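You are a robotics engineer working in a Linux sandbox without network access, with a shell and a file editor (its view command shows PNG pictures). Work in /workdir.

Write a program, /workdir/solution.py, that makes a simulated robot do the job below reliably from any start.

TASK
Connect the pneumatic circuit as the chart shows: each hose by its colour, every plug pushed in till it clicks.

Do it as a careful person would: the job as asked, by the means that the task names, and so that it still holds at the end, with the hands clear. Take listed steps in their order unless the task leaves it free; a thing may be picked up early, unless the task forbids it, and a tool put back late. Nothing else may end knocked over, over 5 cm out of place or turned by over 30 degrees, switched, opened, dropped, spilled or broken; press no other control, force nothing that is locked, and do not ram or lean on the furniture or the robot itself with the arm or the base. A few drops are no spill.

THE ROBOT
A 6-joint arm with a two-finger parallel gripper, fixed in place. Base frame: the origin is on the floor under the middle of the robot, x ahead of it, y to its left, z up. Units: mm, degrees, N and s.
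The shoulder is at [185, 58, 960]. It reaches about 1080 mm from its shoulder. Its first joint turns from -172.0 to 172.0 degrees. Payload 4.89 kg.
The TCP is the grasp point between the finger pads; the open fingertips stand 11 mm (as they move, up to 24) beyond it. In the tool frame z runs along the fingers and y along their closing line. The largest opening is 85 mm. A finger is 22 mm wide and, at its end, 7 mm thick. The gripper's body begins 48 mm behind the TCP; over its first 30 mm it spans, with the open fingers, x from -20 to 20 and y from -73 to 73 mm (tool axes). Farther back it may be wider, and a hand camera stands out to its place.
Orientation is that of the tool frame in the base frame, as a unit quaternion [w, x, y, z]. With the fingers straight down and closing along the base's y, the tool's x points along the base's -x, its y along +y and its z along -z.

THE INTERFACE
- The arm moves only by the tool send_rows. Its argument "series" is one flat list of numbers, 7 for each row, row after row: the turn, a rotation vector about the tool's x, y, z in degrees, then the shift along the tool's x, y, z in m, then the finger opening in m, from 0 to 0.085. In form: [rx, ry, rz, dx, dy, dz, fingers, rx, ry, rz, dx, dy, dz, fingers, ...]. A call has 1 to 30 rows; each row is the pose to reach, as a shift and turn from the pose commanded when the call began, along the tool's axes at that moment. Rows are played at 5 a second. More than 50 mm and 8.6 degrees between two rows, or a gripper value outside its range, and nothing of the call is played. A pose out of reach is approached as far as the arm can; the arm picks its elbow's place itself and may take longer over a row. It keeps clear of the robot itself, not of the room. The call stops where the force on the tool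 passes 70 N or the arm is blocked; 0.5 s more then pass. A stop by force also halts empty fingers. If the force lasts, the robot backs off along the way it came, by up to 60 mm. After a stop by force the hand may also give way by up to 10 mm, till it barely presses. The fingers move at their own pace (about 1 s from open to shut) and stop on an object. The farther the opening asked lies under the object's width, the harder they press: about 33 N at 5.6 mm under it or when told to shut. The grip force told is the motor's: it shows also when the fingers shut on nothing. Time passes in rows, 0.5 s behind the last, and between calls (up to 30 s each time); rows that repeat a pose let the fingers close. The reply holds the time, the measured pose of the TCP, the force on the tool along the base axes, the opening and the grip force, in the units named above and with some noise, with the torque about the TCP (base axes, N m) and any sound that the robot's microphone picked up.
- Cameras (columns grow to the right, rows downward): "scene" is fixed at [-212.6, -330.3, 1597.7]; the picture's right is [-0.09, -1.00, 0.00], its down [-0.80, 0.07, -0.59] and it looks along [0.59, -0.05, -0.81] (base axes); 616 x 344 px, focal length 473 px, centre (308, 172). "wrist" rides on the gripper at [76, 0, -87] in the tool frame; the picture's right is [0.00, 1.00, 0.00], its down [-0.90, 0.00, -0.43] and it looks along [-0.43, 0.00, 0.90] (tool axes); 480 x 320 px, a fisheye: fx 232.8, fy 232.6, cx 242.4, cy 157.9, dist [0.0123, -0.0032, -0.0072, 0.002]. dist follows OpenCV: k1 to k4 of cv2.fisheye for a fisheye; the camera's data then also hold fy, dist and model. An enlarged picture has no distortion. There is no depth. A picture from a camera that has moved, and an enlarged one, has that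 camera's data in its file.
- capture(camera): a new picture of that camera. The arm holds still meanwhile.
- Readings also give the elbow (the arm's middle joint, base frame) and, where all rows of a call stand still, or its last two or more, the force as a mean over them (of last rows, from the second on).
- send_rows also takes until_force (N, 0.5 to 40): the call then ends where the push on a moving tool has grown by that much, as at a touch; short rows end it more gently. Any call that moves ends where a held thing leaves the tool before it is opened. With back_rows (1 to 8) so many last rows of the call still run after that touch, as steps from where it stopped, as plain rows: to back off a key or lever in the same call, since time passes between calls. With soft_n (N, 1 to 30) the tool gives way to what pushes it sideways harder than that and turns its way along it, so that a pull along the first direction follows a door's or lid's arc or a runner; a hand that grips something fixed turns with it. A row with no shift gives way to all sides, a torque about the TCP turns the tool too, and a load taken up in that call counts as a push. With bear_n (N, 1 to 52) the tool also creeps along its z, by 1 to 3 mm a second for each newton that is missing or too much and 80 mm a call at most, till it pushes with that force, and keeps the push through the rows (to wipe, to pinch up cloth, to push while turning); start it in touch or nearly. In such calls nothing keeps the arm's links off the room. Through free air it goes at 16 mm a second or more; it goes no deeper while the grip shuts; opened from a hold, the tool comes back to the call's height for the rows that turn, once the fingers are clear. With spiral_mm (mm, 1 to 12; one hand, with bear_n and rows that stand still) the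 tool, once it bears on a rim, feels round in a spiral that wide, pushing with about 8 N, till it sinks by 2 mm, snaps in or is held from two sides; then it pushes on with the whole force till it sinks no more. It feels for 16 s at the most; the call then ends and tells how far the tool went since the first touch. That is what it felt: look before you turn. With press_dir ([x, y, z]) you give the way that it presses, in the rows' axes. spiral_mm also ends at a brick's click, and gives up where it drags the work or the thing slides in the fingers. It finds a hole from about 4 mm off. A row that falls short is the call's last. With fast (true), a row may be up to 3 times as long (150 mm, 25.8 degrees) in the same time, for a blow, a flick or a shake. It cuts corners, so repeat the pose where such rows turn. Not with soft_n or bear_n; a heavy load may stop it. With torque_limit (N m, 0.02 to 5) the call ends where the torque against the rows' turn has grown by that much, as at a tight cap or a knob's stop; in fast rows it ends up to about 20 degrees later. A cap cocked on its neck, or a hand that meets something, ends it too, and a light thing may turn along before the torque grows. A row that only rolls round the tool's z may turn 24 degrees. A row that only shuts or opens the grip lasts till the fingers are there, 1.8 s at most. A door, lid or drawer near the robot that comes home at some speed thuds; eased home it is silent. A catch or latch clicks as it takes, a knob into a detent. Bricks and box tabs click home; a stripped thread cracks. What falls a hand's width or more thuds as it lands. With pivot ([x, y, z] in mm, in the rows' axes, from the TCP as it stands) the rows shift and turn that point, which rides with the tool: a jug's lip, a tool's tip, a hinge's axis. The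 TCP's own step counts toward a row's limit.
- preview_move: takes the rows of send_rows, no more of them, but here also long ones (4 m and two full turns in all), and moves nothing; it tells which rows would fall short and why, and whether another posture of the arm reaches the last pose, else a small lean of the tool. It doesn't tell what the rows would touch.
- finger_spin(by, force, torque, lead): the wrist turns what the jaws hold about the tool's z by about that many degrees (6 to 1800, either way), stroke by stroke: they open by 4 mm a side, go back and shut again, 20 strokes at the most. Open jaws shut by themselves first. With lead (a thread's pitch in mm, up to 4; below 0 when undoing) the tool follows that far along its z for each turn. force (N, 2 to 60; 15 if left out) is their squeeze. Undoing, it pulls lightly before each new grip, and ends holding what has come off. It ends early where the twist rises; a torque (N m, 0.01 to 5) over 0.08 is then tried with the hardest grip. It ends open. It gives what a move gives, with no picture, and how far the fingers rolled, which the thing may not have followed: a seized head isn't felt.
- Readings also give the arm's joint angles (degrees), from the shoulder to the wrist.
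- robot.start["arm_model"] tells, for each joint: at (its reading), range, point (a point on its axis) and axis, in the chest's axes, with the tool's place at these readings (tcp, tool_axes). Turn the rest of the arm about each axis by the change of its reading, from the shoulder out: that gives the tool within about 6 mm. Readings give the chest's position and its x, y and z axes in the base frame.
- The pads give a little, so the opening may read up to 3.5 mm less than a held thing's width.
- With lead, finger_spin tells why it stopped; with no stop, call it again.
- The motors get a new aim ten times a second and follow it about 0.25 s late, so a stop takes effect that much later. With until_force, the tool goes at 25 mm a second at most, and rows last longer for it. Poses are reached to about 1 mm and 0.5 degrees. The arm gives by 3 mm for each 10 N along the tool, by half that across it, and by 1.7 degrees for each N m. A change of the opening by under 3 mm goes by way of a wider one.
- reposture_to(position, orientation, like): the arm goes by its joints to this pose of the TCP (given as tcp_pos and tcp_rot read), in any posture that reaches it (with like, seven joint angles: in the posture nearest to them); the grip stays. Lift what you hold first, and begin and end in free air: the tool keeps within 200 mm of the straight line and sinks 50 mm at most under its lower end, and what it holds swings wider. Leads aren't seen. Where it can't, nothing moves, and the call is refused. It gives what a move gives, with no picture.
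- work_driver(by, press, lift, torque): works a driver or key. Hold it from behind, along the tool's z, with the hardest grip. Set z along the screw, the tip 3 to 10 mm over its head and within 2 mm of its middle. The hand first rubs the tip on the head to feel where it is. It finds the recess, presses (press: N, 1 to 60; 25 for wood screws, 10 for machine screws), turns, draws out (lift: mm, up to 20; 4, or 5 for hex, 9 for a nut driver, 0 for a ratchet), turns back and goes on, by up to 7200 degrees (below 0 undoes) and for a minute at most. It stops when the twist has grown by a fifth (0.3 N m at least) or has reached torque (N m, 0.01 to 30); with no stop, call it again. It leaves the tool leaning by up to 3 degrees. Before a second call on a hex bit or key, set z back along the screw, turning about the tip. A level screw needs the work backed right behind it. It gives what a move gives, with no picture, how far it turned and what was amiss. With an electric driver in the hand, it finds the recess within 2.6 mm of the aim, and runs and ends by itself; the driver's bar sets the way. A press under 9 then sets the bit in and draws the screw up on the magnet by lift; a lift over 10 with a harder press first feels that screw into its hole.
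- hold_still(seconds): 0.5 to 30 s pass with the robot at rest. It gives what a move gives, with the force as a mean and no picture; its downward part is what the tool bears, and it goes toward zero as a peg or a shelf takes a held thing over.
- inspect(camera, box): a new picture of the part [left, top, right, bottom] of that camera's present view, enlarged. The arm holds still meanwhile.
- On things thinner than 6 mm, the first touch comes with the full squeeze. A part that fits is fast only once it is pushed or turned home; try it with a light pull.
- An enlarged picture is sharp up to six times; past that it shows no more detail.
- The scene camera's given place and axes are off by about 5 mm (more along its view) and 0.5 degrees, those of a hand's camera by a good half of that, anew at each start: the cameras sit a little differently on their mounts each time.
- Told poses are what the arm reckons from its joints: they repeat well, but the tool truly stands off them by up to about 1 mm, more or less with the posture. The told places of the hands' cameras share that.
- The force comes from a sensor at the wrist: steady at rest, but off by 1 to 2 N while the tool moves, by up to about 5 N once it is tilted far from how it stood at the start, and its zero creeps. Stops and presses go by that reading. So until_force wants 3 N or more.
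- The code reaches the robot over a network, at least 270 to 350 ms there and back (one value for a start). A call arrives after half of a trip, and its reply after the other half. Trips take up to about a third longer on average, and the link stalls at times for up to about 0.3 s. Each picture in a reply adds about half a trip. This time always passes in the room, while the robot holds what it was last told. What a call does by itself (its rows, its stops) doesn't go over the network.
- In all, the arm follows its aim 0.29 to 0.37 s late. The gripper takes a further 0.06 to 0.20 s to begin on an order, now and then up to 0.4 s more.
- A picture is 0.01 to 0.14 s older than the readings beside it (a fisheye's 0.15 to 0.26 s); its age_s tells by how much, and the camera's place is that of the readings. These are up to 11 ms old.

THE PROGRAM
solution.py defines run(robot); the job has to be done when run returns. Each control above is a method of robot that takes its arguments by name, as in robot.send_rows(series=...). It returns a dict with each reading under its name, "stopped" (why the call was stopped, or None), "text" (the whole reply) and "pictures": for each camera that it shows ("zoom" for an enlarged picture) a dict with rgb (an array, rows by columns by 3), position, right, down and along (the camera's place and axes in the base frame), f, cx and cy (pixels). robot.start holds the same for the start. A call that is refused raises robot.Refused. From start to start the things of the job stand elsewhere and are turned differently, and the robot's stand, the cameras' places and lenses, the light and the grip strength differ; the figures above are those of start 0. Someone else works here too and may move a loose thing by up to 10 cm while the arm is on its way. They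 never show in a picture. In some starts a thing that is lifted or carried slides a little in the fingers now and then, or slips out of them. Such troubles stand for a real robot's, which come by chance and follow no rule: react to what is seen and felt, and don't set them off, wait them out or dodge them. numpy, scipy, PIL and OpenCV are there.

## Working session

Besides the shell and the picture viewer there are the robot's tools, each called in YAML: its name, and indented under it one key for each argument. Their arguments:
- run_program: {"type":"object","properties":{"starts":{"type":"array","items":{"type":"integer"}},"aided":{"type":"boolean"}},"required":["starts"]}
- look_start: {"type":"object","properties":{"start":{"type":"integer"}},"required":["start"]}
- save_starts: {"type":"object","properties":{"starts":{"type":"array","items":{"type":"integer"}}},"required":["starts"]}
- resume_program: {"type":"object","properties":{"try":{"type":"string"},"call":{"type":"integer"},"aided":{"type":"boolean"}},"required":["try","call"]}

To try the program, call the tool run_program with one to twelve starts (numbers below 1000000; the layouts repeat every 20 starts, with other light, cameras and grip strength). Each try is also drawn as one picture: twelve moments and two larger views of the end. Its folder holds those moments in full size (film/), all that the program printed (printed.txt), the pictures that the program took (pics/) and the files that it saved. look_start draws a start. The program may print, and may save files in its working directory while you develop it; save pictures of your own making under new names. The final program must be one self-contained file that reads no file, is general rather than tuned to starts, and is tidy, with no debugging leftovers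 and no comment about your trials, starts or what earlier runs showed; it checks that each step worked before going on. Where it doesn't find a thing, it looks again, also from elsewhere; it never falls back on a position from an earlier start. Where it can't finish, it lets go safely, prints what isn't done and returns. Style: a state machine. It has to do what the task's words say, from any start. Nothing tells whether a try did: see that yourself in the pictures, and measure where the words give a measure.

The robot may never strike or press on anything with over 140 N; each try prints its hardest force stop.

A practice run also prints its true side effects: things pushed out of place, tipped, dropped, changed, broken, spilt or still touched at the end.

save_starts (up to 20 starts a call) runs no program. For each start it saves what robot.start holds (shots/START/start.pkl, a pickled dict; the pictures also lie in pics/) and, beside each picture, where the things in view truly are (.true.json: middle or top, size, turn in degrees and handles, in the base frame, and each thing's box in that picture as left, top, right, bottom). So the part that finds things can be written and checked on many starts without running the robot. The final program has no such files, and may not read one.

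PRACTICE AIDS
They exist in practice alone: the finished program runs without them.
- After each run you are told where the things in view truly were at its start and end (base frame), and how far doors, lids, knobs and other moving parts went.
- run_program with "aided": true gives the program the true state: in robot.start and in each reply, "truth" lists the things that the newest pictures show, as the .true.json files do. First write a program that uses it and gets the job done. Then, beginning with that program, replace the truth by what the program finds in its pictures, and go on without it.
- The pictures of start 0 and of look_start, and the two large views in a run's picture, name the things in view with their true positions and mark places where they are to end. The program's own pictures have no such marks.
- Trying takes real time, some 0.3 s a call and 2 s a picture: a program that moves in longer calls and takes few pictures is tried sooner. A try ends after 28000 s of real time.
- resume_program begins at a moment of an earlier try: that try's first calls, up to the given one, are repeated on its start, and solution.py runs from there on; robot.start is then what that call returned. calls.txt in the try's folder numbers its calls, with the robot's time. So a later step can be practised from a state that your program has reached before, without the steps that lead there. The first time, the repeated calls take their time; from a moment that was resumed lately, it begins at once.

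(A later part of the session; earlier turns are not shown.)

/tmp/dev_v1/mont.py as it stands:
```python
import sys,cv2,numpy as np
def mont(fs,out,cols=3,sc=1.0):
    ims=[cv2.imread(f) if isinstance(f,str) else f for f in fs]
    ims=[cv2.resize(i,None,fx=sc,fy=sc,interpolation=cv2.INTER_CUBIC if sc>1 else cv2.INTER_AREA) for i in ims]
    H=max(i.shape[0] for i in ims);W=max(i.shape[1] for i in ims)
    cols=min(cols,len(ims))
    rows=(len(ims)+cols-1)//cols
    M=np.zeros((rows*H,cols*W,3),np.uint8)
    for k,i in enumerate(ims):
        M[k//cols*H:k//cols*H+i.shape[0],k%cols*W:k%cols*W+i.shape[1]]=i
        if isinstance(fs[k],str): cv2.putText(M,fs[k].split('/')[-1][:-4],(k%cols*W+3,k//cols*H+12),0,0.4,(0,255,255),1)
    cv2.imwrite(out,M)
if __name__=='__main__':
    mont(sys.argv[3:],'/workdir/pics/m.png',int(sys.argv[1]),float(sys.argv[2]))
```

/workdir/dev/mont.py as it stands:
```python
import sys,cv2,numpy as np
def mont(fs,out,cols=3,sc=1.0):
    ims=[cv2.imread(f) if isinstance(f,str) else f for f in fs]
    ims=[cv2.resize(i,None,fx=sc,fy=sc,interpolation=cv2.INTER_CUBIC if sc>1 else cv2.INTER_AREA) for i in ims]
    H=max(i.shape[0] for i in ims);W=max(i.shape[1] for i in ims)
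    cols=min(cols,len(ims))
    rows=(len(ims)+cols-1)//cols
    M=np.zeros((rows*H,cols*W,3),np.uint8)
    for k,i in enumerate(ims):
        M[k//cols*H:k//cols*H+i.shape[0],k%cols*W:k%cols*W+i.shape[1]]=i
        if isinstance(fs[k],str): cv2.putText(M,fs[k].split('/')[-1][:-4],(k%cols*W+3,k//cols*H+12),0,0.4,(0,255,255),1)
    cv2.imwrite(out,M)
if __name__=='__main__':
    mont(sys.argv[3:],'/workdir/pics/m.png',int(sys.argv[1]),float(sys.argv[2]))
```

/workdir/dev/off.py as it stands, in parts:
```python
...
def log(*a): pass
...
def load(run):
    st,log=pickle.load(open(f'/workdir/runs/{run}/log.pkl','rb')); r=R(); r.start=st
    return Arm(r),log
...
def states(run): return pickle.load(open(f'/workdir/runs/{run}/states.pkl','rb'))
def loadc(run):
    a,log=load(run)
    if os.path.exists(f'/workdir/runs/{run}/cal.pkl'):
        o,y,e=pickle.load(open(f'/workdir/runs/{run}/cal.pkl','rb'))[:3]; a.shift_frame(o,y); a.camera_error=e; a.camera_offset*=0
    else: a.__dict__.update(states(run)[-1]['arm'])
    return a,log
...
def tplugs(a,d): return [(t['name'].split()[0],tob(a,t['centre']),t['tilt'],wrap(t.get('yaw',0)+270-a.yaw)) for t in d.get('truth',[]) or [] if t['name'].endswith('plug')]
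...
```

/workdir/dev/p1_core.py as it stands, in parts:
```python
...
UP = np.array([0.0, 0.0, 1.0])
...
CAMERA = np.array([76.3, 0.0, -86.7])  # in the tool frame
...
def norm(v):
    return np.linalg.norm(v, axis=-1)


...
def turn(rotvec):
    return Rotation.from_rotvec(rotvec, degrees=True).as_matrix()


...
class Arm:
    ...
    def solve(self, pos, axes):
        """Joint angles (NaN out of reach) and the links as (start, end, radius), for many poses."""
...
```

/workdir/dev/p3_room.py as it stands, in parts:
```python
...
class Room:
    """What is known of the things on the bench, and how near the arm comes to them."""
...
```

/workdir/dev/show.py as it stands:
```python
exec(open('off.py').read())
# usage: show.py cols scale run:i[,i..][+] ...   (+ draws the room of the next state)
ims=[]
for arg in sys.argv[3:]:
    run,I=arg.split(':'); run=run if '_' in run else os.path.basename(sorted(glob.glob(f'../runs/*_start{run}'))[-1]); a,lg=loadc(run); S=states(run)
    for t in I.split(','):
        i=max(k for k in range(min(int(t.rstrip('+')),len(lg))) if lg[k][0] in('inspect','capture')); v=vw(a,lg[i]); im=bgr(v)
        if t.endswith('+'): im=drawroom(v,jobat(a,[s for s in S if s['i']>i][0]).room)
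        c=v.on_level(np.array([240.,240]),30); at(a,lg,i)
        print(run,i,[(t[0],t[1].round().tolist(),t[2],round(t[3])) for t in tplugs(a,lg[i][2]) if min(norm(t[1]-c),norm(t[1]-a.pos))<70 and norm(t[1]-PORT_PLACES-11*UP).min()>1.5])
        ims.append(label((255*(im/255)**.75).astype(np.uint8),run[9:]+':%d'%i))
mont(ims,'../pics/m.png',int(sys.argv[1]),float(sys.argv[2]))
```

```bash
cd /workdir && ls runs/016_start31 runs/016_start31/film | head -40; cd dev; cat > t31.py <<'E'
exec(open('off.py').read())
import re
from scipy.spatial.transform import Slerp
aim,L=pickle.load(open('../runs/017_start31/prev.pkl','rb'))[:2]
a,lg=loadc('016_start31'); room=Room(a)
def base(p): return p@turn(a.yaw*UP).T+a.origin
for p,x,r in L:
    m=re.findall(r'short by ([\d.]+) mm and ([\d.]+)',r['text'])
    if not m: continue
    d=float(m[0][0]); s=1-d/norm(p-aim[0]); P=aim[0]+s*(p-aim[0]); X=Slerp([0,1],Rotation.from_matrix([aim[1],x]))(s).as_matrix()
    J,l=a.solve(P,X)
    print(J.round(),'cuff',base(l['forearm'][0]).round(),'elb',base(l['forearm'][1]).round(),'knee',base(l['wrist 1'][0]).round(),'wr',base(l['wrist 2'][0]).round(),'tcp',base(P).round(), 'cam',base(P+X@CAMERA).round())
E
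python3 t31.py | sort -k2
```

```text
runs/016_start31:
calls.txt
film
film.png
log.pkl
log.txt
pics
printed.txt
solution.py
states.pkl

runs/016_start31/film:
00_0s.png
01_16s.png
02_28s.png
03_57s.png
04_78s.png
05_95s.png
06_107s.png
07_132s.png
08_160s.png
09_188s.png
10_209s.png
11_243s.png
[-109.    1.  132.  155.   76.  -32.] cuff [ -28. -283. 1117.] elb [  63.  -11. 1385.] knee [  92. -323. 1117.] wr [  62. -411. 1155.] tcp [  91. -514.  937.] cam [  62. -411.  982.]
[-102.    3.   72.   86.   94.   17.] cuff [ -15. -392. 1489.] elb [  62.  -22. 1384.] knee [ 110. -418. 1489.] wr [  90. -514. 1509.] tcp [  63. -557. 1272.] cam [ 108. -476. 1341.]
[-115.    3.  124.  112.   55. -113.] cuff [ -75. -309. 1150.] elb [  57.  -24. 1384.] knee [  40. -362. 1150.] wr [  -0. -450. 1125.] tcp [ 147. -464.  934.] cam [  34. -453.  956.]
[-114.    3.  125.  147.   50.  -62.] cuff [ -70. -306. 1142.] elb [  56.  -25. 1384.] knee [  45. -358. 1142.] wr [   7. -444. 1174.] tcp [ 123. -562.  998.] cam [  42. -480. 1009.]
[-115.    4.  109.  136.   55.  -53.] cuff [ -96. -357. 1233.] elb [  55.  -28. 1384.] knee [  20. -410. 1233.] wr [ -18. -493. 1274.] tcp [  75. -624. 1093.] cam [   7. -531. 1107.]
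[-114.    6.   86.  102.   78.  -50.] cuff [-113. -397. 1372.] elb [  49.  -40. 1383.] knee [   3. -449. 1372.] wr [ -38. -539. 1390.] tcp [  -9. -598. 1157.] cam [ -53. -511. 1220.]
[-114.    7.   87.   72.   35. -115.] cuff [-117. -406. 1357.] elb [  45.  -50. 1382.] knee [  -1. -459. 1357.] wr [ -39. -544. 1320.] tcp [ 162. -579. 1191.] cam [  50. -558. 1173.]
[-115.   -0.  104.  131.   58.  -47.] cuff [ -91. -346. 1292.] elb [  67.    0. 1385.] knee [  24. -399. 1292.] wr [ -13. -480. 1338.] tcp [  64. -619. 1156.] cam [   7. -520. 1171.]
[-113.   -3.  119.  128.   49.  -71.] cuff [ -63. -309. 1214.] elb [  74.   16. 1384.] knee [  54. -359. 1214.] wr [  16. -449. 1234.] tcp [ 148. -545. 1055.] cam [  57. -475. 1068.]
[-106.   -3.  139.  146.   48.  -71.] cuff [  -1. -240. 1101.] elb [  73.   21. 1384.] knee [ 122. -275. 1101.] wr [  95. -370. 1119.] tcp [ 241. -443.  940.] cam [ 141. -387.  953.]
[-115.   -4.  111.  124.   52.  -64.] cuff [ -79. -318. 1267.] elb [  78.   22. 1384.] knee [  37. -371. 1267.] wr [  -3. -458. 1296.] tcp [ 110. -570. 1114.] cam [  29. -490. 1129.]
[-106.   -4.  134.  180.   66.  -23.] cuff [  -8. -260. 1129.] elb [  75.   27. 1384.] knee [ 114. -295. 1129.] wr [  96. -357. 1206.] tcp [ 141. -547. 1063.] cam [ 109. -436. 1053.]
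[-114.   -6.  106.  101.   59.  -87.] cuff [ -73. -316. 1316.] elb [  84.   37. 1383.] knee [  43. -368. 1316.] wr [   3. -459. 1318.] tcp [ 116. -515. 1111.] cam [  18. -465. 1146.]
[-111.   -6.  115.  108.   45.  -85.] cuff [ -50. -306. 1259.] elb [  83.   41. 1382.] knee [  69. -352. 1259.] wr [  33. -445. 1258.] tcp [ 193. -505. 1086.] cam [  88. -457. 1094.]
[-110.   -6.  118.  135.   55.  -55.] cuff [ -45. -303. 1236.] elb [  81.   38. 1383.] knee [  74. -347. 1236.] wr [  42. -433. 1275.] tcp [ 147. -554. 1093.] cam [  71. -469. 1108.]
[-111.   -7.  111.  128.   63.  -48.] cuff [ -53. -309. 1284.] elb [  85.   45. 1382.] knee [  65. -355. 1284.] wr [  32. -440. 1324.] tcp [ 102. -560. 1126.] cam [  43. -464. 1153.]
[-107.   10.  141.  188.   61.  -37.] cuff [ -12. -256. 1034.] elb [  44.  -75. 1378.] knee [ 110. -293. 1034.] wr [  86. -370. 1094.] tcp [ 159. -525.  924.] cam [ 104. -424.  931.]
[-106.   10.  147.  199.   76.  -19.] cuff [   5. -219. 1019.] elb [  47.  -70. 1379.] knee [ 127. -254. 1019.] wr [ 106. -325. 1086.] tcp [ 120. -492.  911.] cam [ 106. -378.  921.]
[-114.   12.  108.  111.   64. -107.] cuff [-108. -390. 1180.] elb [  31.  -80. 1376.] knee [   8. -442. 1180.] wr [ -33. -532. 1165.] tcp [  76. -544.  949.] cam [ -30. -528.  992.]
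[-108.   13.  140.  191.   61.  -36.] cuff [ -18. -261. 1023.] elb [  36.  -95. 1373.] knee [ 103. -301. 1023.] wr [  79. -376. 1084.] tcp [ 148. -536.  916.] cam [  96. -433.  921.]
[-108.   13.  154.  202.   73.  -22.] cuff [   9. -179.  994.] elb [  38.  -90. 1375.] knee [ 130. -218.  994.] wr [ 105. -295. 1053.] tcp [ 130. -447.  866.] cam [ 110. -334.  885.]
[-114.   14.  125.  148.   48.  -76.] cuff [ -81. -330. 1079.] elb [  25.  -94. 1373.] knee [  34. -382. 1079.] wr [  -6. -472. 1094.] tcp [ 129. -564.  916.] cam [  35. -499.  928.]
[-111.   15.  109.  114.   53.  -98.] cuff [ -91. -411. 1151.] elb [  26. -107. 1370.] knee [  27. -457. 1151.] wr [  -8. -548. 1135.] tcp [ 140. -572.  945.] cam [  29. -545.  966.]
[-112.   15.  119.  123.   47. -106.] cuff [ -83. -363. 1094.] elb [  23. -106. 1370.] knee [  34. -412. 1094.] wr [  -3. -502. 1072.] tcp [ 163. -530.  899.] cam [  50. -509.  908.]
[-114.   15.  127.  159.   50.  -65.] cuff [ -77. -324. 1061.] elb [  21. -105. 1370.] knee [  39. -376. 1061.] wr [  -0. -464. 1089.] tcp [ 120. -575.  911.] cam [  36. -497.  923.]
[-110.   16.   78.   65.   34. -120.] cuff [-103. -479. 1345.] elb [  28. -110. 1369.] knee [  17. -521. 1345.] wr [ -12. -604. 1297.] tcp [ 198. -609. 1177.] cam [  85. -602. 1154.]
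[-112.   16.  117.  160.   87.   -6.] cuff [ -83. -378. 1105.] elb [  24. -109. 1369.] knee [  35. -425. 1105.] wr [   2. -507. 1151.] tcp [ -27. -616.  937.] cam [   0. -512.  978.]
[-112.   16.  123.   89.   50. -147.] cuff [ -73. -353. 1071.] elb [  22. -115. 1367.] knee [  45. -400. 1071.] wr [  22. -460.  995.] tcp [ 219. -386.  876.] cam [ 112. -420.  852.]
[-114.   16.  133.  166.   53.  -63.] cuff [ -63. -296. 1031.] elb [  18. -113. 1368.] knee [  53. -348. 1031.] wr [  14. -435. 1060.] tcp [ 125. -546.  876.] cam [  45. -465.  893.]
[-109.   17.   96.  110.   77. -103.] cuff [ -92. -463. 1214.] elb [  25. -122. 1366.] knee [  28. -505. 1214.] wr [  -4. -599. 1209.] tcp [  51. -605.  973.] cam [ -42. -595. 1040.]
[-110.   17.  118.  100.   51. -132.] cuff [ -74. -379. 1088.] elb [  23. -120. 1366.] knee [  45. -423. 1088.] wr [  16. -500. 1031.] tcp [ 196. -452.  876.] cam [  82. -473.  873.]
[-112.   17.  130.  161.   55.  -66.] cuff [ -61. -315. 1036.] elb [  19. -119. 1366.] knee [  56. -363. 1036.] wr [  20. -453. 1060.] tcp [ 131. -550.  868.] cam [  46. -475.  891.]
[-109.   20.  118.  153.   75.  -44.] cuff [ -65. -388. 1068.] elb [  20. -140. 1359.] knee [  56. -429. 1068.] wr [  25. -521. 1094.] tcp [  62. -599.  868.] cam [  17. -507.  922.]
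[-108.   21.  109.  148.   88.   -6.] cuff [ -77. -432. 1105.] elb [  18. -147. 1356.] knee [  43. -472. 1105.] wr [  13. -562. 1136.] tcp [  -4. -637.  906.] cam [  17. -539.  965.]
[-109.   21.  130.  190.   58.  -35.] cuff [ -47. -328. 1017.] elb [  17. -145. 1357.] knee [  73. -370. 1017.] wr [  48. -442. 1081.] tcp [ 125. -609.  923.] cam [  73. -506.  922.]
[-109.   23.  112.  147.   92.    8.] cuff [ -74. -423. 1077.] elb [  14. -158. 1352.] knee [  46. -463. 1077.] wr [  15. -556. 1098.] tcp [ -11. -601.  862.] cam [  32. -518.  930.]
[-109.   23.  137.  197.   58.  -39.] cuff [ -30. -286.  980.] elb [  12. -162. 1350.] knee [  90. -327.  980.] wr [  64. -403. 1039.] tcp [ 147. -559.  873.] cam [  89. -459.  877.]
[-108.   24.  131.  192.   65.  -32.] cuff [ -41. -322.  993.] elb [  12. -165. 1349.] knee [  80. -363.  993.] wr [  55. -438. 1054.] tcp [ 109. -596.  879.] cam [  68. -489.  889.]
[-109.   25.  113.  151.   61.  -64.] cuff [ -78. -419. 1050.] elb [   7. -174. 1344.] knee [  42. -461. 1050.] wr [  10. -553. 1072.] tcp [ 104. -635.  865.] cam [  22. -562.  900.]
[-109.   25.  118.  114.   71.   29.] cuff [ -69. -398. 1031.] elb [   7. -174. 1344.] knee [  51. -439. 1031.] wr [  23. -521.  982.] tcp [ 134. -441.  783.] cam [ 145. -432.  898.]
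[-112.   32.   91.  100.   41. -116.] cuff [-145. -517. 1107.] elb [ -20. -212. 1319.] knee [ -27. -565. 1107.] wr [ -62. -651. 1069.] tcp [ 130. -664.  922.] cam [  15. -653.  914.]
[-67.   9. 160. 219.  83.  -6.] cuff [ 124. -130.  996.] elb [  92.  -56. 1380.] knee [240. -79. 996.] wr [ 265. -137. 1074.] tcp [ 368. -295.  922.] cam [ 305. -199.  917.]
[-81.  -1.  97. 133. 146.  47.] cuff [ 126. -378. 1344.] elb [  66.    7. 1385.] knee [ 252. -359. 1344.] wr [ 264. -437. 1404.] tcp [  79. -550. 1295.] cam [ 174. -491. 1266.]
[-24.  -1. 122. 146. 146.  59.] cuff [ 364. -129. 1180.] elb [  59.    8. 1385.] knee [ 416.  -13. 1180.] wr [ 498.  -50. 1223.] tcp [ 469. -256. 1100.] cam [ 483. -144. 1078.]
[-108.  -11.  113.  152.   61.  -22.] cuff [ -27. -291. 1297.] elb [  91.   74. 1377.] knee [  94. -331. 1297.] wr [  74. -391. 1374.] tcp [ 135. -583. 1239.] cam [  99. -474. 1224.]
[-111.  -23.  144.  148.   37.  -57.] cuff [   5. -160. 1150.] elb [ 127.  155. 1350.] knee [ 124. -206. 1150.] wr [  92. -289. 1196.] tcp [ 249. -420. 1068.] cam [ 162. -347. 1049.]
[-30.  10. 105. 137. 146.  58.] cuff [ 436. -207. 1214.] elb [ 127.  -30. 1378.] knee [ 499.  -97. 1214.] wr [ 579. -143. 1252.] tcp [ 524. -343. 1127.] cam [ 547. -231. 1107.]
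[-77.  11. 159. 204.  36. -46.] cuff [ 101. -144.  991.] elb [  85.  -78. 1377.] knee [ 225. -114.  991.] wr [ 243. -195. 1047.] tcp [ 452. -229.  929.] cam [ 341. -206.  905.]
[-92.  20. 159. 212.  36. -51.] cuff [  61. -149.  967.] elb [  61. -146. 1359.] knee [ 188. -154.  967.] wr [ 185. -238. 1021.] tcp [ 379. -322.  902.] cam [ 275. -276.  878.]
[-72.  23. 134. 172. 147.  70.] cuff [ 167. -299.  990.] elb [ 119. -155. 1351.] knee [ 287. -259.  990.] wr [ 318. -351. 1015.] tcp [ 137. -447.  887.] cam [ 236. -390.  868.]
[-66.  47. 138. 248.  61. -14.] cuff [ 178. -251.  857.] elb [ 192. -283. 1248.] knee [ 294. -199.  857.] wr [ 313. -241.  946.] tcp [ 497. -365.  850.] cam [ 406. -303.  814.]
[-90.  49. 140. 245.  90.  -1.] cuff [  66. -262.  850.] elb [  66. -322. 1237.] knee [ 193. -262.  850.] wr [ 193. -318.  933.] tcp [ 192. -519.  797.] cam [ 191. -404.  782.]
```

View /workdir/runs/016_start31/film.png

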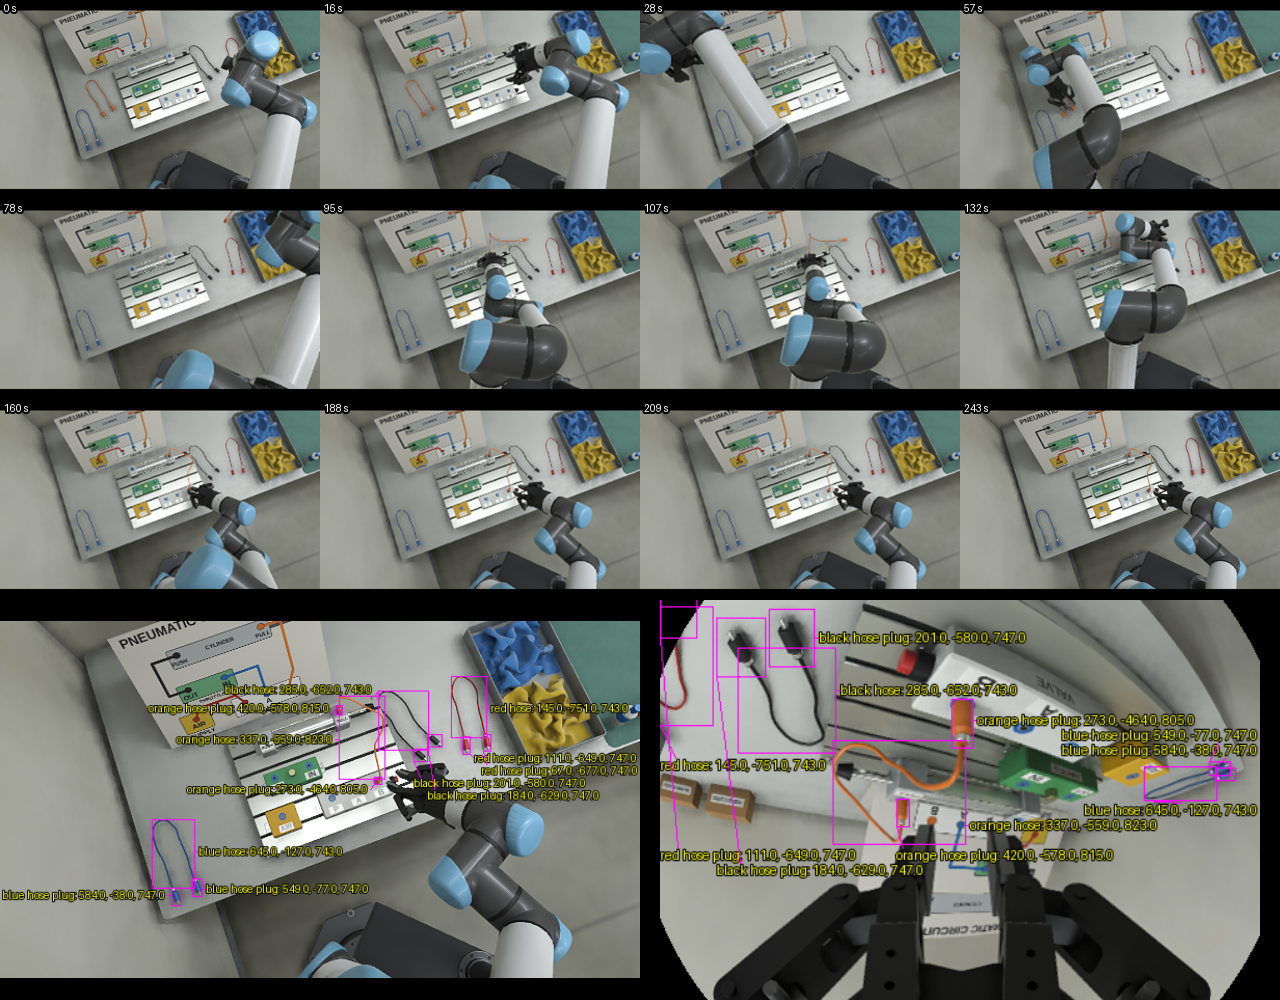

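```bash
cd /workdir/dev; cat > t31.py <<'E'
exec(open('off.py').read())
import re
aim,L=pickle.load(open('../runs/017_start31/prev.pkl','rb'))[:2]
a,lg=loadc('016_start31'); room=Room(a)
def base(p): return p@turn(a.yaw*UP).T+a.origin
pos=np.array([l[0] for l in L]); ax=np.array([l[1] for l in L]); bad=np.array(['short' in l[2]['text'] for l in L])
J,l=a.solve(pos,ax)
for k in np.argsort(J[:,0]):
    if -120<J[k,0]<-99: print('BAD' if bad[k] else '   ',J[k].round(),'cuff',base(l['forearm'][0][k]).round(),'wr',base(l['wrist 2'][0][k]).round(),re.findall(r'short by ([\d.]+) mm',L[k][2]['text']))
print(np.sort(J[~bad,4])[-10:],np.sort(J[~bad,3])[-10:],np.sort(J[~bad,2])[-10:])
E
python3 t31.py
```

```text
BAD [-119.   39.  124.  214.   46.  -29.] cuff [-122. -338.  914.] wr [ -42. -455.  992.] ['107.0']
BAD [-119.   18.  124.  147.   43.  -83.] cuff [-114. -330. 1056.] wr [ -50. -478. 1065.] ['38.0']
BAD [-119.   39.  104.  154.   51.  -74.] cuff [-175. -442.  973.] wr [-111. -590.  990.] ['127.0']
BAD [-119.   -4.  104.   97.   55.  -94.] cuff [-104. -315. 1319.] wr [ -40. -464. 1315.] ['33.0']
BAD [-118.    8.   83.  101.   76.  -52.] cuff [-142. -400. 1377.] wr [ -75. -546. 1395.] ['38.0']
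BAD [-116.    6.  137.  205.   58.  -16.] cuff [ -58. -254. 1070.] wr [  34. -353. 1158.] ['75.0']
BAD [-116.    4.  123.  111.   54. -117.] cuff [ -85. -310. 1146.] wr [ -13. -452. 1118.] ['10.0']
BAD [-116.   37.  128.  208.   58.  -29.] cuff [ -90. -322.  922.] wr [  -8. -443.  991.] ['79.0']
BAD [-116.    9.   83.   65.   34. -122.] cuff [-135. -417. 1362.] wr [ -59. -553. 1316.] ['16.0']
    [-116.   45.  129.  231.   76.   -9.] cuff [ -82. -309.  873.] wr [   9. -413.  957.] []
BAD [-116.   29.  110.   88.   54. -155.] cuff [-134. -418. 1037.] wr [ -47. -530.  960.] ['63.0']
BAD [-115.   18.  118.  119.   45. -114.] cuff [-107. -371. 1081.] wr [ -32. -511. 1051.] ['24.0']
BAD [-115.   40.   81.   87.   39. -130.] cuff [-192. -555. 1087.] wr [-112. -685. 1032.] ['47.0']
BAD [-115.   23.  150.  220.   70.  -17.] cuff [ -24. -199.  964.] wr [  64. -313. 1038.] ['59.0']
BAD [-114.   24.  119.   82.   53. -162.] cuff [-104. -376. 1035.] wr [  -8. -473.  948.] ['35.0']
BAD [-114.  -24.  145.  147.   33.  -60.] cuff [   0. -151. 1144.] wr [  80. -285. 1187.] ['8.0']
BAD [-113.   25.  117.  158.   73.  -45.] cuff [-101. -391. 1039.] wr [ -22. -529. 1067.] ['53.0']
BAD [-113.   25.   64.   42.   32. -141.] cuff [-152. -529. 1354.] wr [ -61. -641. 1281.] ['44.0']
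    [-112.   14.  120.  108.   63. -137.] cuff [ -80. -358. 1101.] wr [   3. -490. 1057.] []
BAD [-112.   16.  116.  161.   87.   -6.] cuff [ -88. -379. 1101.] wr [  -4. -509. 1148.] ['9.0']
    [-112.   41.   87.  125.   57.  -96.] cuff [-156. -549. 1038.] wr [ -76. -689. 1033.] []
BAD [-111.   26.  110.  149.   93.   11.] cuff [ -99. -430. 1058.] wr [ -16. -567. 1081.] ['41.0']
BAD [-110.   23.  108.  150.   88.   -5.] cuff [ -95. -438. 1093.] wr [  -9. -570. 1125.] ['29.0']
BAD [-110.   16.  155.  207.   72.  -23.] cuff [   4. -172.  982.] wr [  95. -291. 1042.] ['13.0']
    [-110.   12.  100.  100.   31. -104.] cuff [ -90. -427. 1229.] wr [  -5. -563. 1207.] []
BAD [-110.    2.  132.  157.   75.  -32.] cuff [ -35. -280. 1111.] wr [  52. -410. 1149.] ['11.0']
    [-110.   59.   54.   71.   27. -135.] cuff [-181. -683. 1024.] wr [ -87. -796.  957.] []
    [-110.   -4.  102.  137.   47.  -39.] cuff [ -54. -339. 1331.] wr [  40. -454. 1395.] []
BAD [-110.   26.  118.  114.   71.   30.] cuff [ -73. -396. 1027.] wr [  17. -521.  978.] ['5.0']
BAD [-109.   18.   95.  109.   77. -104.] cuff [ -97. -465. 1213.] wr [ -10. -601. 1207.] ['6.0']
BAD [-109.  -10.  113.  154.   60.  -22.] cuff [ -34. -291. 1295.] wr [  66. -391. 1374.] ['10.0']
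    [-109.   43.  121.  199.   42.  -45.] cuff [ -65. -381.  898.] wr [  29. -499.  957.] []
    [-109.   18.  109.  137.   73.  -59.] cuff [ -79. -424. 1127.] wr [   9. -559. 1145.] []
    [-109.   10.  109.   96.   72.   36.] cuff [ -67. -396. 1189.] wr [  24. -524. 1150.] []
    [-109.   17.  103.  140.   95.   13.] cuff [ -81. -441. 1166.] wr [   9. -571. 1199.] []
    [-108.   27.  117.  124.   26. -113.] cuff [ -65. -403. 1019.] wr [  27. -531.  984.] []
    [-108.   11.  113.  129.   84.  -47.] cuff [ -59. -389. 1159.] wr [  31. -523. 1168.] []
    [-108.   17.  126.  157.   81.  -35.] cuff [ -44. -343. 1049.] wr [  47. -475. 1072.] []
    [-108.   19.   96.  114.   92.  -79.] cuff [ -84. -471. 1200.] wr [   6. -605. 1199.] []
    [-108.   14.   81.   55.   79. -167.] cuff [ -84. -473. 1337.] wr [  13. -585. 1273.] []
    [-108.  -15.  153.   98.   33. -135.] cuff [  20. -147. 1079.] wr [ 118. -258. 1014.] []
    [-107.    9.   85.  110.   55.  -63.] cuff [ -70. -440. 1350.] wr [  23. -569. 1378.] []
    [-107.   15.  121.  140.   70.  -78.] cuff [ -45. -366. 1089.] wr [  47. -498. 1096.] []
    [-107.   23.  139.  185.   45.  -59.] cuff [ -18. -279.  980.] wr [  76. -404. 1019.] []
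    [-107.   33.  127.  214.   47.  -26.] cuff [ -40. -354.  947.] wr [  65. -447. 1028.] []
    [-107.   12.   76.  101.   93. -166.] cuff [ -73. -462. 1385.] wr [  21. -592. 1407.] []
    [-107.    5.  134.  196.   71.  -12.] cuff [ -19. -286. 1086.] wr [  87. -374. 1170.] []
    [-107.   12.   60.   67.   76. -110.] cuff [ -65. -444. 1497.] wr [  29. -576. 1488.] []
    [-107.   34.  110.  179.   26.  -52.] cuff [ -66. -449.  992.] wr [  32. -564. 1049.] []
    [-106.   25.  121.  188.   94.    5.] cuff [ -47. -386. 1018.] wr [  54. -494. 1084.] []
    [-106.   23.  135.  187.   92.    4.] cuff [ -22. -302.  989.] wr [  76. -422. 1037.] []
    [-106.   32.  116.  178.  100.   17.] cuff [ -55. -418.  986.] wr [  42. -538. 1035.] []
    [-106.   13.  118.   99.   71.   29.] cuff [ -43. -379. 1119.] wr [  55. -497. 1067.] []
    [-106.   13.  114.  129.   90. -165.] cuff [ -47. -394. 1135.] wr [  47. -525. 1138.] []
    [-106.   27.  134.  192.   43.  -51.] cuff [ -22. -308.  969.] wr [  77. -426. 1021.] []
    [-105.   15.  119.  122.   69. -121.] cuff [ -38. -381. 1102.] wr [  59. -509. 1081.] []
    [-105.   15.  103.   96.   75.   33.] cuff [ -54. -443. 1187.] wr [  44. -566. 1150.] []
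    [-105.   30.   66.   70.   82. -163.] cuff [ -91. -582. 1288.] wr [   8. -702. 1245.] []
    [-105.  -12.  103.  130.   86.   -5.] cuff [ -11. -292. 1375.] wr [  92. -399. 1438.] []
    [-105.   30.  123.  176.   78.  -26.] cuff [ -33. -377.  980.] wr [  66. -499. 1019.] []
    [-105.    8.  127.  144.   78.  -51.] cuff [ -19. -328. 1103.] wr [  79. -456. 1119.] []
    [-104.   24.   99.   70.   66. -163.] cuff [ -58. -486. 1137.] wr [  50. -576. 1057.] []
    [-104.   29.  106.  107.   63.   41.] cuff [ -54. -471. 1056.] wr [  47. -589. 1010.] []
    [-104.   28.  118.  144.   72.  -94.] cuff [ -37. -410. 1011.] wr [  61. -538. 1009.] []
BAD [-104.    4.   68.   85.   94.   20.] cuff [ -33. -395. 1502.] wr [  66. -521. 1523.] ['32.0']
    [-104.    2.  145.  170.   78.  -26.] cuff [  11. -222. 1055.] wr [ 111. -342. 1093.] []
    [-104.   14.  105.  146.   45.  -54.] cuff [ -42. -433. 1185.] wr [  59. -550. 1231.] []
    [-104.   27.   94.  118.   89.   12.] cuff [ -62. -514. 1134.] wr [  37. -641. 1129.] []
    [-104.   17.  129.  108.   53.   37.] cuff [ -17. -335. 1039.] wr [  88. -442.  977.] []
    [-104.   11.  121.  166.   84.   -8.] cuff [ -23. -361. 1116.] wr [  80. -472. 1172.] []
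    [-104.   21.   52.   69.   83. -115.] cuff [ -59. -509. 1477.] wr [  40. -637. 1472.] []
    [-104.   15.   68.   85.   90. -159.] cuff [ -53. -487. 1415.] wr [  47. -614. 1417.] []
    [-103.    1.  119.  122.   91.   22.] cuff [ -14. -341. 1186.] wr [  86. -467. 1188.] []
    [-103.   10.   76.  104.   28.  -71.] cuff [ -41. -456. 1403.] wr [  61. -578. 1433.] []
    [-103.   -0.   80.  115.  104. -161.] cuff [ -21. -375. 1455.] wr [  83. -483. 1513.] []
    [-103.   28.  109.  156.  104.   37.] cuff [ -39. -455. 1043.] wr [  64. -576. 1074.] []
    [-103.   42.   41.   83.   65.  -88.] cuff [ -80. -659. 1325.] wr [  22. -784. 1327.] []
    [-102.   28.  143.  209.   53.  -38.] cuff [  11. -253.  949.] wr [ 119. -358. 1011.] []
    [-102.   19.  108.   75.   68. -164.] cuff [ -29. -443. 1124.] wr [  82. -531. 1046.] []
    [-102.   13.   74.   83.   84. -125.] cuff [ -36. -481. 1393.] wr [  67. -605. 1386.] []
    [-102.   14.   93.  104.   92.  -31.] cuff [ -33. -466. 1260.] wr [  70. -590. 1255.] []
    [-102.   20.  113.  137.   89.  -18.] cuff [ -24. -425. 1097.] wr [  79. -549. 1105.] []
    [-102.   25.   90.  110.   94.  -43.] cuff [ -45. -525. 1183.] wr [  58. -649. 1175.] []
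    [-102.   34.   36.   48.   28. -114.] cuff [ -56. -596. 1445.] wr [  50. -712. 1408.] []
    [-102.  -12.  125.  135.   91.    2.] cuff [  12. -268. 1226.] wr [ 118. -384. 1264.] []
    [-101.   23.  100.  141.   95. -164.] cuff [ -32. -486. 1132.] wr [  74. -605. 1162.] []
    [-101.   14.   64.   95.   61.  -58.] cuff [ -30. -479. 1453.] wr [  76. -598. 1482.] []
    [-101.   20.   41.   36.   79.   23.] cuff [ -28. -475. 1554.] wr [  79. -589. 1513.] []
    [-101.  -10.  119.   76.   38. -129.] cuff [   8. -295. 1252.] wr [ 116. -403. 1197.] []
    [-101.   17.  108.   86.   74.   19.] cuff [ -19. -438. 1139.] wr [  91. -538. 1076.] []
    [-101.   22.  121.   92.   56. -156.] cuff [  -7. -392. 1039.] wr [ 106. -477.  961.] []
    [-101.   34.   87.  111.  106.  -57.] cuff [ -39. -564. 1113.] wr [  68. -684. 1095.] []
    [-101.   32.   96.  111.   68. -129.] cuff [ -32. -528. 1077.] wr [  75. -645. 1049.] []
    [-100.   38.  113.  179.  111. -147.] cuff [ -16. -448.  956.] wr [  93. -558. 1004.] []
    [-100.   25.  130.  113.   55.   32.] cuff [   4. -342.  988.] wr [ 116. -437.  920.] []
    [-100.   22.   79.   98.   90.   -1.] cuff [ -30. -538. 1275.] wr [  77. -659. 1269.] []
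    [-100.   16.   85.   81.   67.   49.] cuff [ -18. -495. 1298.] wr [  91. -610. 1265.] []
    [-100.   37.   98.  102.   99.  -13.] cuff [ -24. -528. 1019.] wr [  87. -631.  964.] []
    [-100.    6.   88.   47.   64.   22.] cuff [  -6. -428. 1357.] wr [ 108. -516. 1284.] []
    [-99.  19. 101. 115.  99. -66.] cuff [ -11. -471. 1171.] wr [  98. -590. 1163.] []
    [-99.   1. 126. 175.  72. -15.] cuff [  14. -317. 1149.] wr [ 129. -404. 1224.] []
    [-99.   8.  59.  70.  89. -19.] cuff [  -0. -415. 1532.] wr [ 109. -534. 1537.] []
    [-99.  28.  87. 100. 107. -47.] cuff [ -20. -547. 1171.] wr [  90. -663. 1145.] []
    [ -99.   14.  135.  143.   69. -105.] cuff [  19. -303. 1037.] wr [ 129. -421. 1027.] []
[142.2 142.6 142.7 142.7 142.9 143.3 143.5 143.5 143.9 145. ] [243.  243.3 245.5 245.6 246.  246.  246.5 247.2 247.4 250.3] [151.2 153.  153.8 154.6 156.  156.6 157.3 157.5 158.3 159. ]
```

```bash
cd /workdir/dev; cat > t31.py <<'E'
exec(open('off.py').read())
import re
aim,L=pickle.load(open('../runs/017_start31/prev.pkl','rb'))[:2]
a,lg=loadc('016_start31'); room=Room(a)
def base(p): return p@turn(a.yaw*UP).T+a.origin
pos=np.array([l[0] for l in L]); ax=np.array([l[1] for l in L]); bad=np.array(['short' in l[2]['text'] for l in L])
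J,l=a.solve(pos,ax)
cuff=l['forearm'][0]-a.shoulder; r=norm(cuff[:,:2])
for k in np.argsort(r):
    if r[k]<310 and cuff[k,2]<60 and J[k,0]>-106: print('BAD' if bad[k] else '   ',J[k].round(),'r %.0f z %.0f'%(r[k],cuff[k,2]),base(l['forearm'][0][k]).round(),re.findall(r'short by ([\d.]+) mm',L[k][2]['text']))
for run in sorted(glob.glob('../runs/01[56]_*')):
    st,lg=pickle.load(open(run+'/log.pkl','rb')); Q=np.array([d['joint angles'] for n,k,d in lg if 'joint angles' in d])
    print(run[8:],Q.min(0).round(),Q.max(0).round(), round(states(run[8:])[-1]['arm']['yaw']))
E
python3 t31.py
```

```text
BAD [-79.  39. 163. 240.  26. -49.] r 121 z -33 [  89. -117.  927.] ['41.0']
BAD [-97.  35. 162. 228.  28. -56.] r 128 z -25 [  52. -128.  934.] ['19.0']
BAD [-67.  15. 161. 230.  83.  -6.] r 134 z 19 [ 120. -120.  979.] ['10.0']
    [ -87.   14.  158.  158.   43. -109.] r 156 z 24 [  74. -155.  984.] []
    [-59.   7. 157. 205.  71. -20.] r 157 z 45 [ 146. -131. 1005.] []
    [-82.  11. 157. 232.  91.   0.] r 161 z 35 [  90. -158.  994.] []
    [ -76.    7.  156.  155.   50. -102.] r 167 z 48 [ 108. -159. 1008.] []
    [-77.  23. 151. 196.  82. -20.] r 206 z 3 [ 113. -199.  962.] []
    [-37.  39. 149. 243. 130.  24.] r 212 z -56 [ 232. -123.  904.] []
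    [-28.  36. 148. 214. 112.  33.] r 221 z -48 [257. -99. 912.] []
    [-71.  23. 148. 189.  79. -31.] r 224 z 4 [ 140. -209.  964.] []
    [-84.  11. 147. 172.  94.  15.] r 230 z 54 [  93. -228. 1014.] []
    [-92.  25. 147. 190.  73. -43.] r 231 z -4 [  58. -231.  956.] []
    [-47.  11. 146. 176.  38. 115.] r 233 z 58 [ 223. -167. 1017.] []
    [-50.  23. 147. 183.  47. 109.] r 236 z 6 [ 216. -177.  966.] []
    [-28.  13. 146. 190.  91.   2.] r 236 z 47 [ 273. -103. 1007.] []
    [-89.  21. 145. 180.  84. -23.] r 247 z 16 [  70. -246.  976.] []
    [-46.  50. 141. 245. 115.  17.] r 250 z -113 [ 239. -174.  847.] []
    [-76.  13. 144. 157.  90.  57.] r 250 z 55 [ 126. -241. 1015.] []
    [-41.  24. 145. 213. 117.  25.] r 250 z 3 [ 253. -159.  963.] []
    [ -85.   14.  144.  157.   87. -109.] r 253 z 49 [  87. -251. 1009.] []
    [-70.  13. 143. 168.  98.  33.] r 253 z 54 [ 152. -235. 1014.] []
    [-71.  46. 142. 246.  83.  -5.] r 254 z -94 [ 149. -238.  866.] []
    [-80.  36. 143. 225.  95.   5.] r 256 z -47 [ 112. -250.  913.] []
    [-38.  44. 142. 236.  64. -20.] r 256 z -87 [ 265. -154.  873.] []
    [-102.   28.  143.  209.   53.  -38.] r 258 z -10 [  11. -253.  949.] []
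    [-61.  21. 143. 200.  37. -48.] r 259 z 19 [ 189. -224.  979.] []
    [-57.  20. 143. 212. 120.  24.] r 259 z 23 [ 205. -214.  983.] []
    [-84.  19. 143. 190. 100.  18.] r 259 z 30 [  93. -257.  990.] []
    [-43.  45. 141. 250.  88.  -1.] r 260 z -90 [ 255. -171.  870.] []
    [-74.  45. 141. 240. 116.  18.] r 261 z -91 [ 140. -248.  869.] []
BAD [-91.  53. 139. 249.  90.   0.] r 261 z -126 [  62. -261.  834.] ['12.0']
    [-91.  15. 142. 159.  76. -84.] r 265 z 48 [  64. -265. 1008.] []
    [-27.  22. 142. 183.  90.   0.] r 267 z 18 [ 302. -113.  978.] []
    [-10.  41. 140. 227. 121.  26.] r 270 z -71 [327. -40. 889.] []
    [-40.  39. 141. 232. 120.  21.] r 271 z -62 [ 270. -170.  898.] []
    [ -75.   29.  141.  159.   29. -103.] r 275 z -12 [ 139. -263.  948.] []
    [-52.  28. 141. 215. 122.  27.] r 276 z -10 [ 234. -213.  949.] []
BAD [-66.  50. 137. 252.  60. -13.] r 277 z -118 [ 178. -250.  842.] ['7.0']
    [-82.  27. 140. 228.  98.   4.] r 282 z -4 [ 108. -278.  956.] []
    [ -84.   24.  140.  153.   30. -102.] r 283 z 12 [  95. -280.  972.] []
    [-60.  41. 138. 226.  68. -19.] r 285 z -70 [ 210. -242.  890.] []
    [-63.  33. 138. 236. 115.  11.] r 292 z -32 [ 199. -257.  928.] []
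    [-56.  49. 135. 247.  67. -11.] r 292 z -110 [ 230. -238.  850.] []
    [-15.  38. 136. 208. 108.  25.] r 299 z -56 [350. -72. 904.] []
015_start23 [-53.  39.   0.  94. 140.  45. -80.] [-52.  42.   0.  95. 144.  46. -80.] -135
016_start20 [-104.  -25.    0.   26.   52.   45. -128.] [-18.  60.   0. 151. 232. 135. 108.] -135
016_start21 [-105.  -16.    0.   15.   49.   28. -151.] [-15.  69.   0. 149. 233. 135. 170.] -135
016_start22 [ -98.  -16.    0.   17.   53.   45. -129.] [-19.  66.   0. 144. 224. 132. 145.] -135
016_start24 [-104.  -20.    0.   15.   44.   45. -164.] [-10.  67.   0. 150. 242. 146.  97.] -135
016_start25 [-92. -24.   0.  17.  51.  42. -97.] [ -1.  64.   0. 155. 223. 135. 131.] -135
016_start26 [-107.  -25.    0.   27.   60.   30. -115.] [-26.  56.   0. 147. 204. 125.  76.] -135
016_start27 [ -99.   -6.    0.   20.   50.   39. -107.] [-22.  67.   0. 139. 218. 158. 138.] -135
016_start28 [-104.  -13.    0.   13.   31.   45. -130.] [ -8.  65.   0. 145. 230. 145. 139.] -135
016_start3 [ -95.  -20.    0.   15.   52.   45. -135.] [ -8.  67.   0. 144. 237. 135. 123.] -135
016_start30 [-106.  -26.    0.   14.   40.   44. -124.] [-24.  68.   0. 146. 219. 134. 138.] -135
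016_start31 [-108.  -24.    0.   18.   59.   44. -119.] [-31.  64.   0. 147. 204. 133.  69.] -135
016_start34 [-100.   -6.    0.   16.   54.   37. -169.] [-15.  71.   0. 140. 220. 132. 140.] -135
```

```bash
cd /workdir/dev; grep -v -e push -e ' leg' ../runs/016_start24/log.txt | cut -c1-190 | sed -n '1,200p' | awk '$1>=95' | head -70
```

```text
99 chart [120.3 315.6   0.    8.4] True
105 PLAN t=203 black [383.7 -47.1  13.4] hd -99 rise 21 sc 0.92 slant 45 jaws 25 gcost 0.3 -> PUSH h -75 cost 0.6 spot [-200.  270.] 150
107    pregrasp 0.75 [-2.1 -2.5 -6.4] 22.14
110    closed 14.40 32.70 [ 1.5  0.3 -0.6] [0.2 0.3 0.3]
118    held 0.53 [ 1.4 -0.3 -0.9] 2.00 ring [-0.5  0.2]
122    held 0.54 [-15.6   1.4   2.9] 22.00 ring [-0.5  0.2]
126    held 0.49 [0.1 0.7 3.1] 2.00 ring [-0.5  0.2]
126 !! setback the black plug does not sit right in the fingers
127 !! put down [-125.  180.    7.] [array([ 27.4, 166.8, 475. ]), array([-150.,  -50.,  475.]), array([-150.,  -50.,  292.]), array([-136.1,  160.7,  170. ]), array([-136.1,  160.7,   56. ]
133    touch [ 1.2  3.3 32. ] [-0.5 -2.8 -1.1]
142 !! search
160 PLAN t=360 black [-129.9  -52.3    7. ] hd -95 rise 0 sc 0.92 slant 45 jaws 25 gcost 0.9 -> PUSH h -90 cost 1.3 spot [-200.  270.] 150
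162    pregrasp 1.12 [0.3 0.1 0. ] 1.67
165    closed 13.70 32.50 [0.7 0.5 0. ] [-0.  -0.7  0. ]
171    held 0.69 [ 1.8 -0.1  0.9] 4.00 ring [-1.  0.]
173    probe (0, 0) 3.46 5.58
187 !! search
229 !! setback the black hose offers no hold
236 !! search
278 !! setback the black hose offers no hold
291 PLAN t=568 blue [-244.6   18.9    7. ] hd -102 rise 0 sc 1.30 slant 45 jaws 25 gcost 0.0 -> A h -135 cost 1.1 spot [415. -30.] 0
293    pregrasp 1.29 [ 0.1 -0.   0. ] 0.41
296    closed 14.00 33.10 [0.5 0.6 0.2] [-0.4 -0.1  0.9]
304    held 0.63 [ 0.3 -0.   0.5] 4.00 ring [-0.5  0. ]
308    probe (0, 0) 2.82 4.91
327 PLAN t=644 blue [415.5  -5.4   7. ] hd -25 rise 0 sc 1.30 slant 45 jaws 25 gcost 0.0 -> IN h -120 cost 1.0
329    pregrasp 1.30 [0.3 0.1 0. ] 0.12
332    closed 14.00 33.00 [ 0.3 -0.6  0.9] [0.2 0.4 0.8]
339    held 0.71 [-0.1  0.3  0.5] 0.00 ring [-1.  0.]
343    probe (0, 0) 3.17 5.52
358 chart [120.9 315.7   0.    8.4] True
364 PLAN t=719 red [530.2  21.5   7. ] hd -71 rise 0 sc 1.30 slant 45 jaws 25 gcost 0.0 -> AIR h -90 cost 0.6 spot [-200.  135.] 150
366    pregrasp 1.30 [ 0.2 -0.1  0. ] 0.21
369    closed 14.00 33.10 [0.8 0.3 0.7] [-0.3 -0.8  0.5]
377    held 0.73 [4.1 0.2 1.1] 12.00 ring [-1.   0.2]
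382    probe (0, 0) 1.82 8.05
385    probe (2, 0) 0.52 9.95
388    probe (-2, 0) 2.72 5.27
407 PLAN t=810 red [-176.6  128.1    7. ] hd 171 rise 0 sc 1.30 slant 45 jaws 25 gcost 0.4 -> P h -60 cost 1.4
409    pregrasp 1.30 [0.4 0.  0. ] 0.29
412    closed 14.00 33.80 [-0.2 -0.2 -1.3] [ 0.7  0.2 -0.4]
419    held 0.66 [-0.3 -0.2 -1.8] 4.00 ring [0.5 0. ]
423    probe (0, 0) 3.46 3.87
438 chart [121.  315.9   0.    8.6] True
438 !! search
480 !! setback the black hose offers no hold
487 !! search
529 !! setback the black hose offers no hold
536 !! search
578 !! setback the black hose offers no hold
```

```bash
cd /workdir/dev; python3 show.py 4 0.75 016_start24:101+,103,105,107,183+,187+,229+,432+; python3 - <<'E'
exec(open('off.py').read())
a,lg=loadc('016_start24')
for i in (104,112,186,431,len(lg)-3):
    for k in range(i,0,-1):
        t=[x for x in tplugs(a,lg[k][2]) if x[0]=='black']
        if t: print(k,t); break
E
```

```text
016_start24 100 [('black', [334.0, -46.0, 7.0], 90, -92), ('black', [386.0, -47.0, 7.0], 90, -92)]
016_start24 102 [('black', [334.0, -46.0, 7.0], 90, -92), ('black', [386.0, -47.0, 7.0], 90, -92)]
016_start24 104 [('black', [334.0, -46.0, 7.0], 90, -92), ('black', [386.0, -47.0, 7.0], 90, -92)]
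016_start24 106 [('black', [334.0, -46.0, 7.0], 90, -92), ('black', [386.0, -47.0, 7.0], 90, -92)]
016_start24 182 []
016_start24 186 []
016_start24 228 []
016_start24 431 []
104 [('black', array([334.4, -46.3,   6.6]), 90, np.float64(-92.05955336721081)), ('black', array([386. , -47.1,   6.6]), 90, np.float64(-92.05955336721081))]
112 [('black', array([-279. ,  286.7,  157.6]), 1, np.float64(172.9404466327892)), ('black', array([-239.5,  271.1,  445.6]), 21, np.float64(-76.05955336721081))]
186 [('black', array([ 23.5, 185.9,  75.6]), 3, np.float64(102.94044663278919)), ('black', array([-107.1,  355.1,    6.6]), 90, np.float64(81.94044663278919))]
431 [('black', array([ 23.5, 185.9,  75.6]), 3, np.float64(102.94044663278919)), ('black', array([-107.1,  355.1,    6.6]), 90, np.float64(81.94044663278919))]
583 [('black', array([ 23.5, 185.9,  75.6]), 3, np.float64(102.94044663278919)), ('black', array([-107.1,  355.1,    6.6]), 90, np.float64(81.94044663278919))]
```

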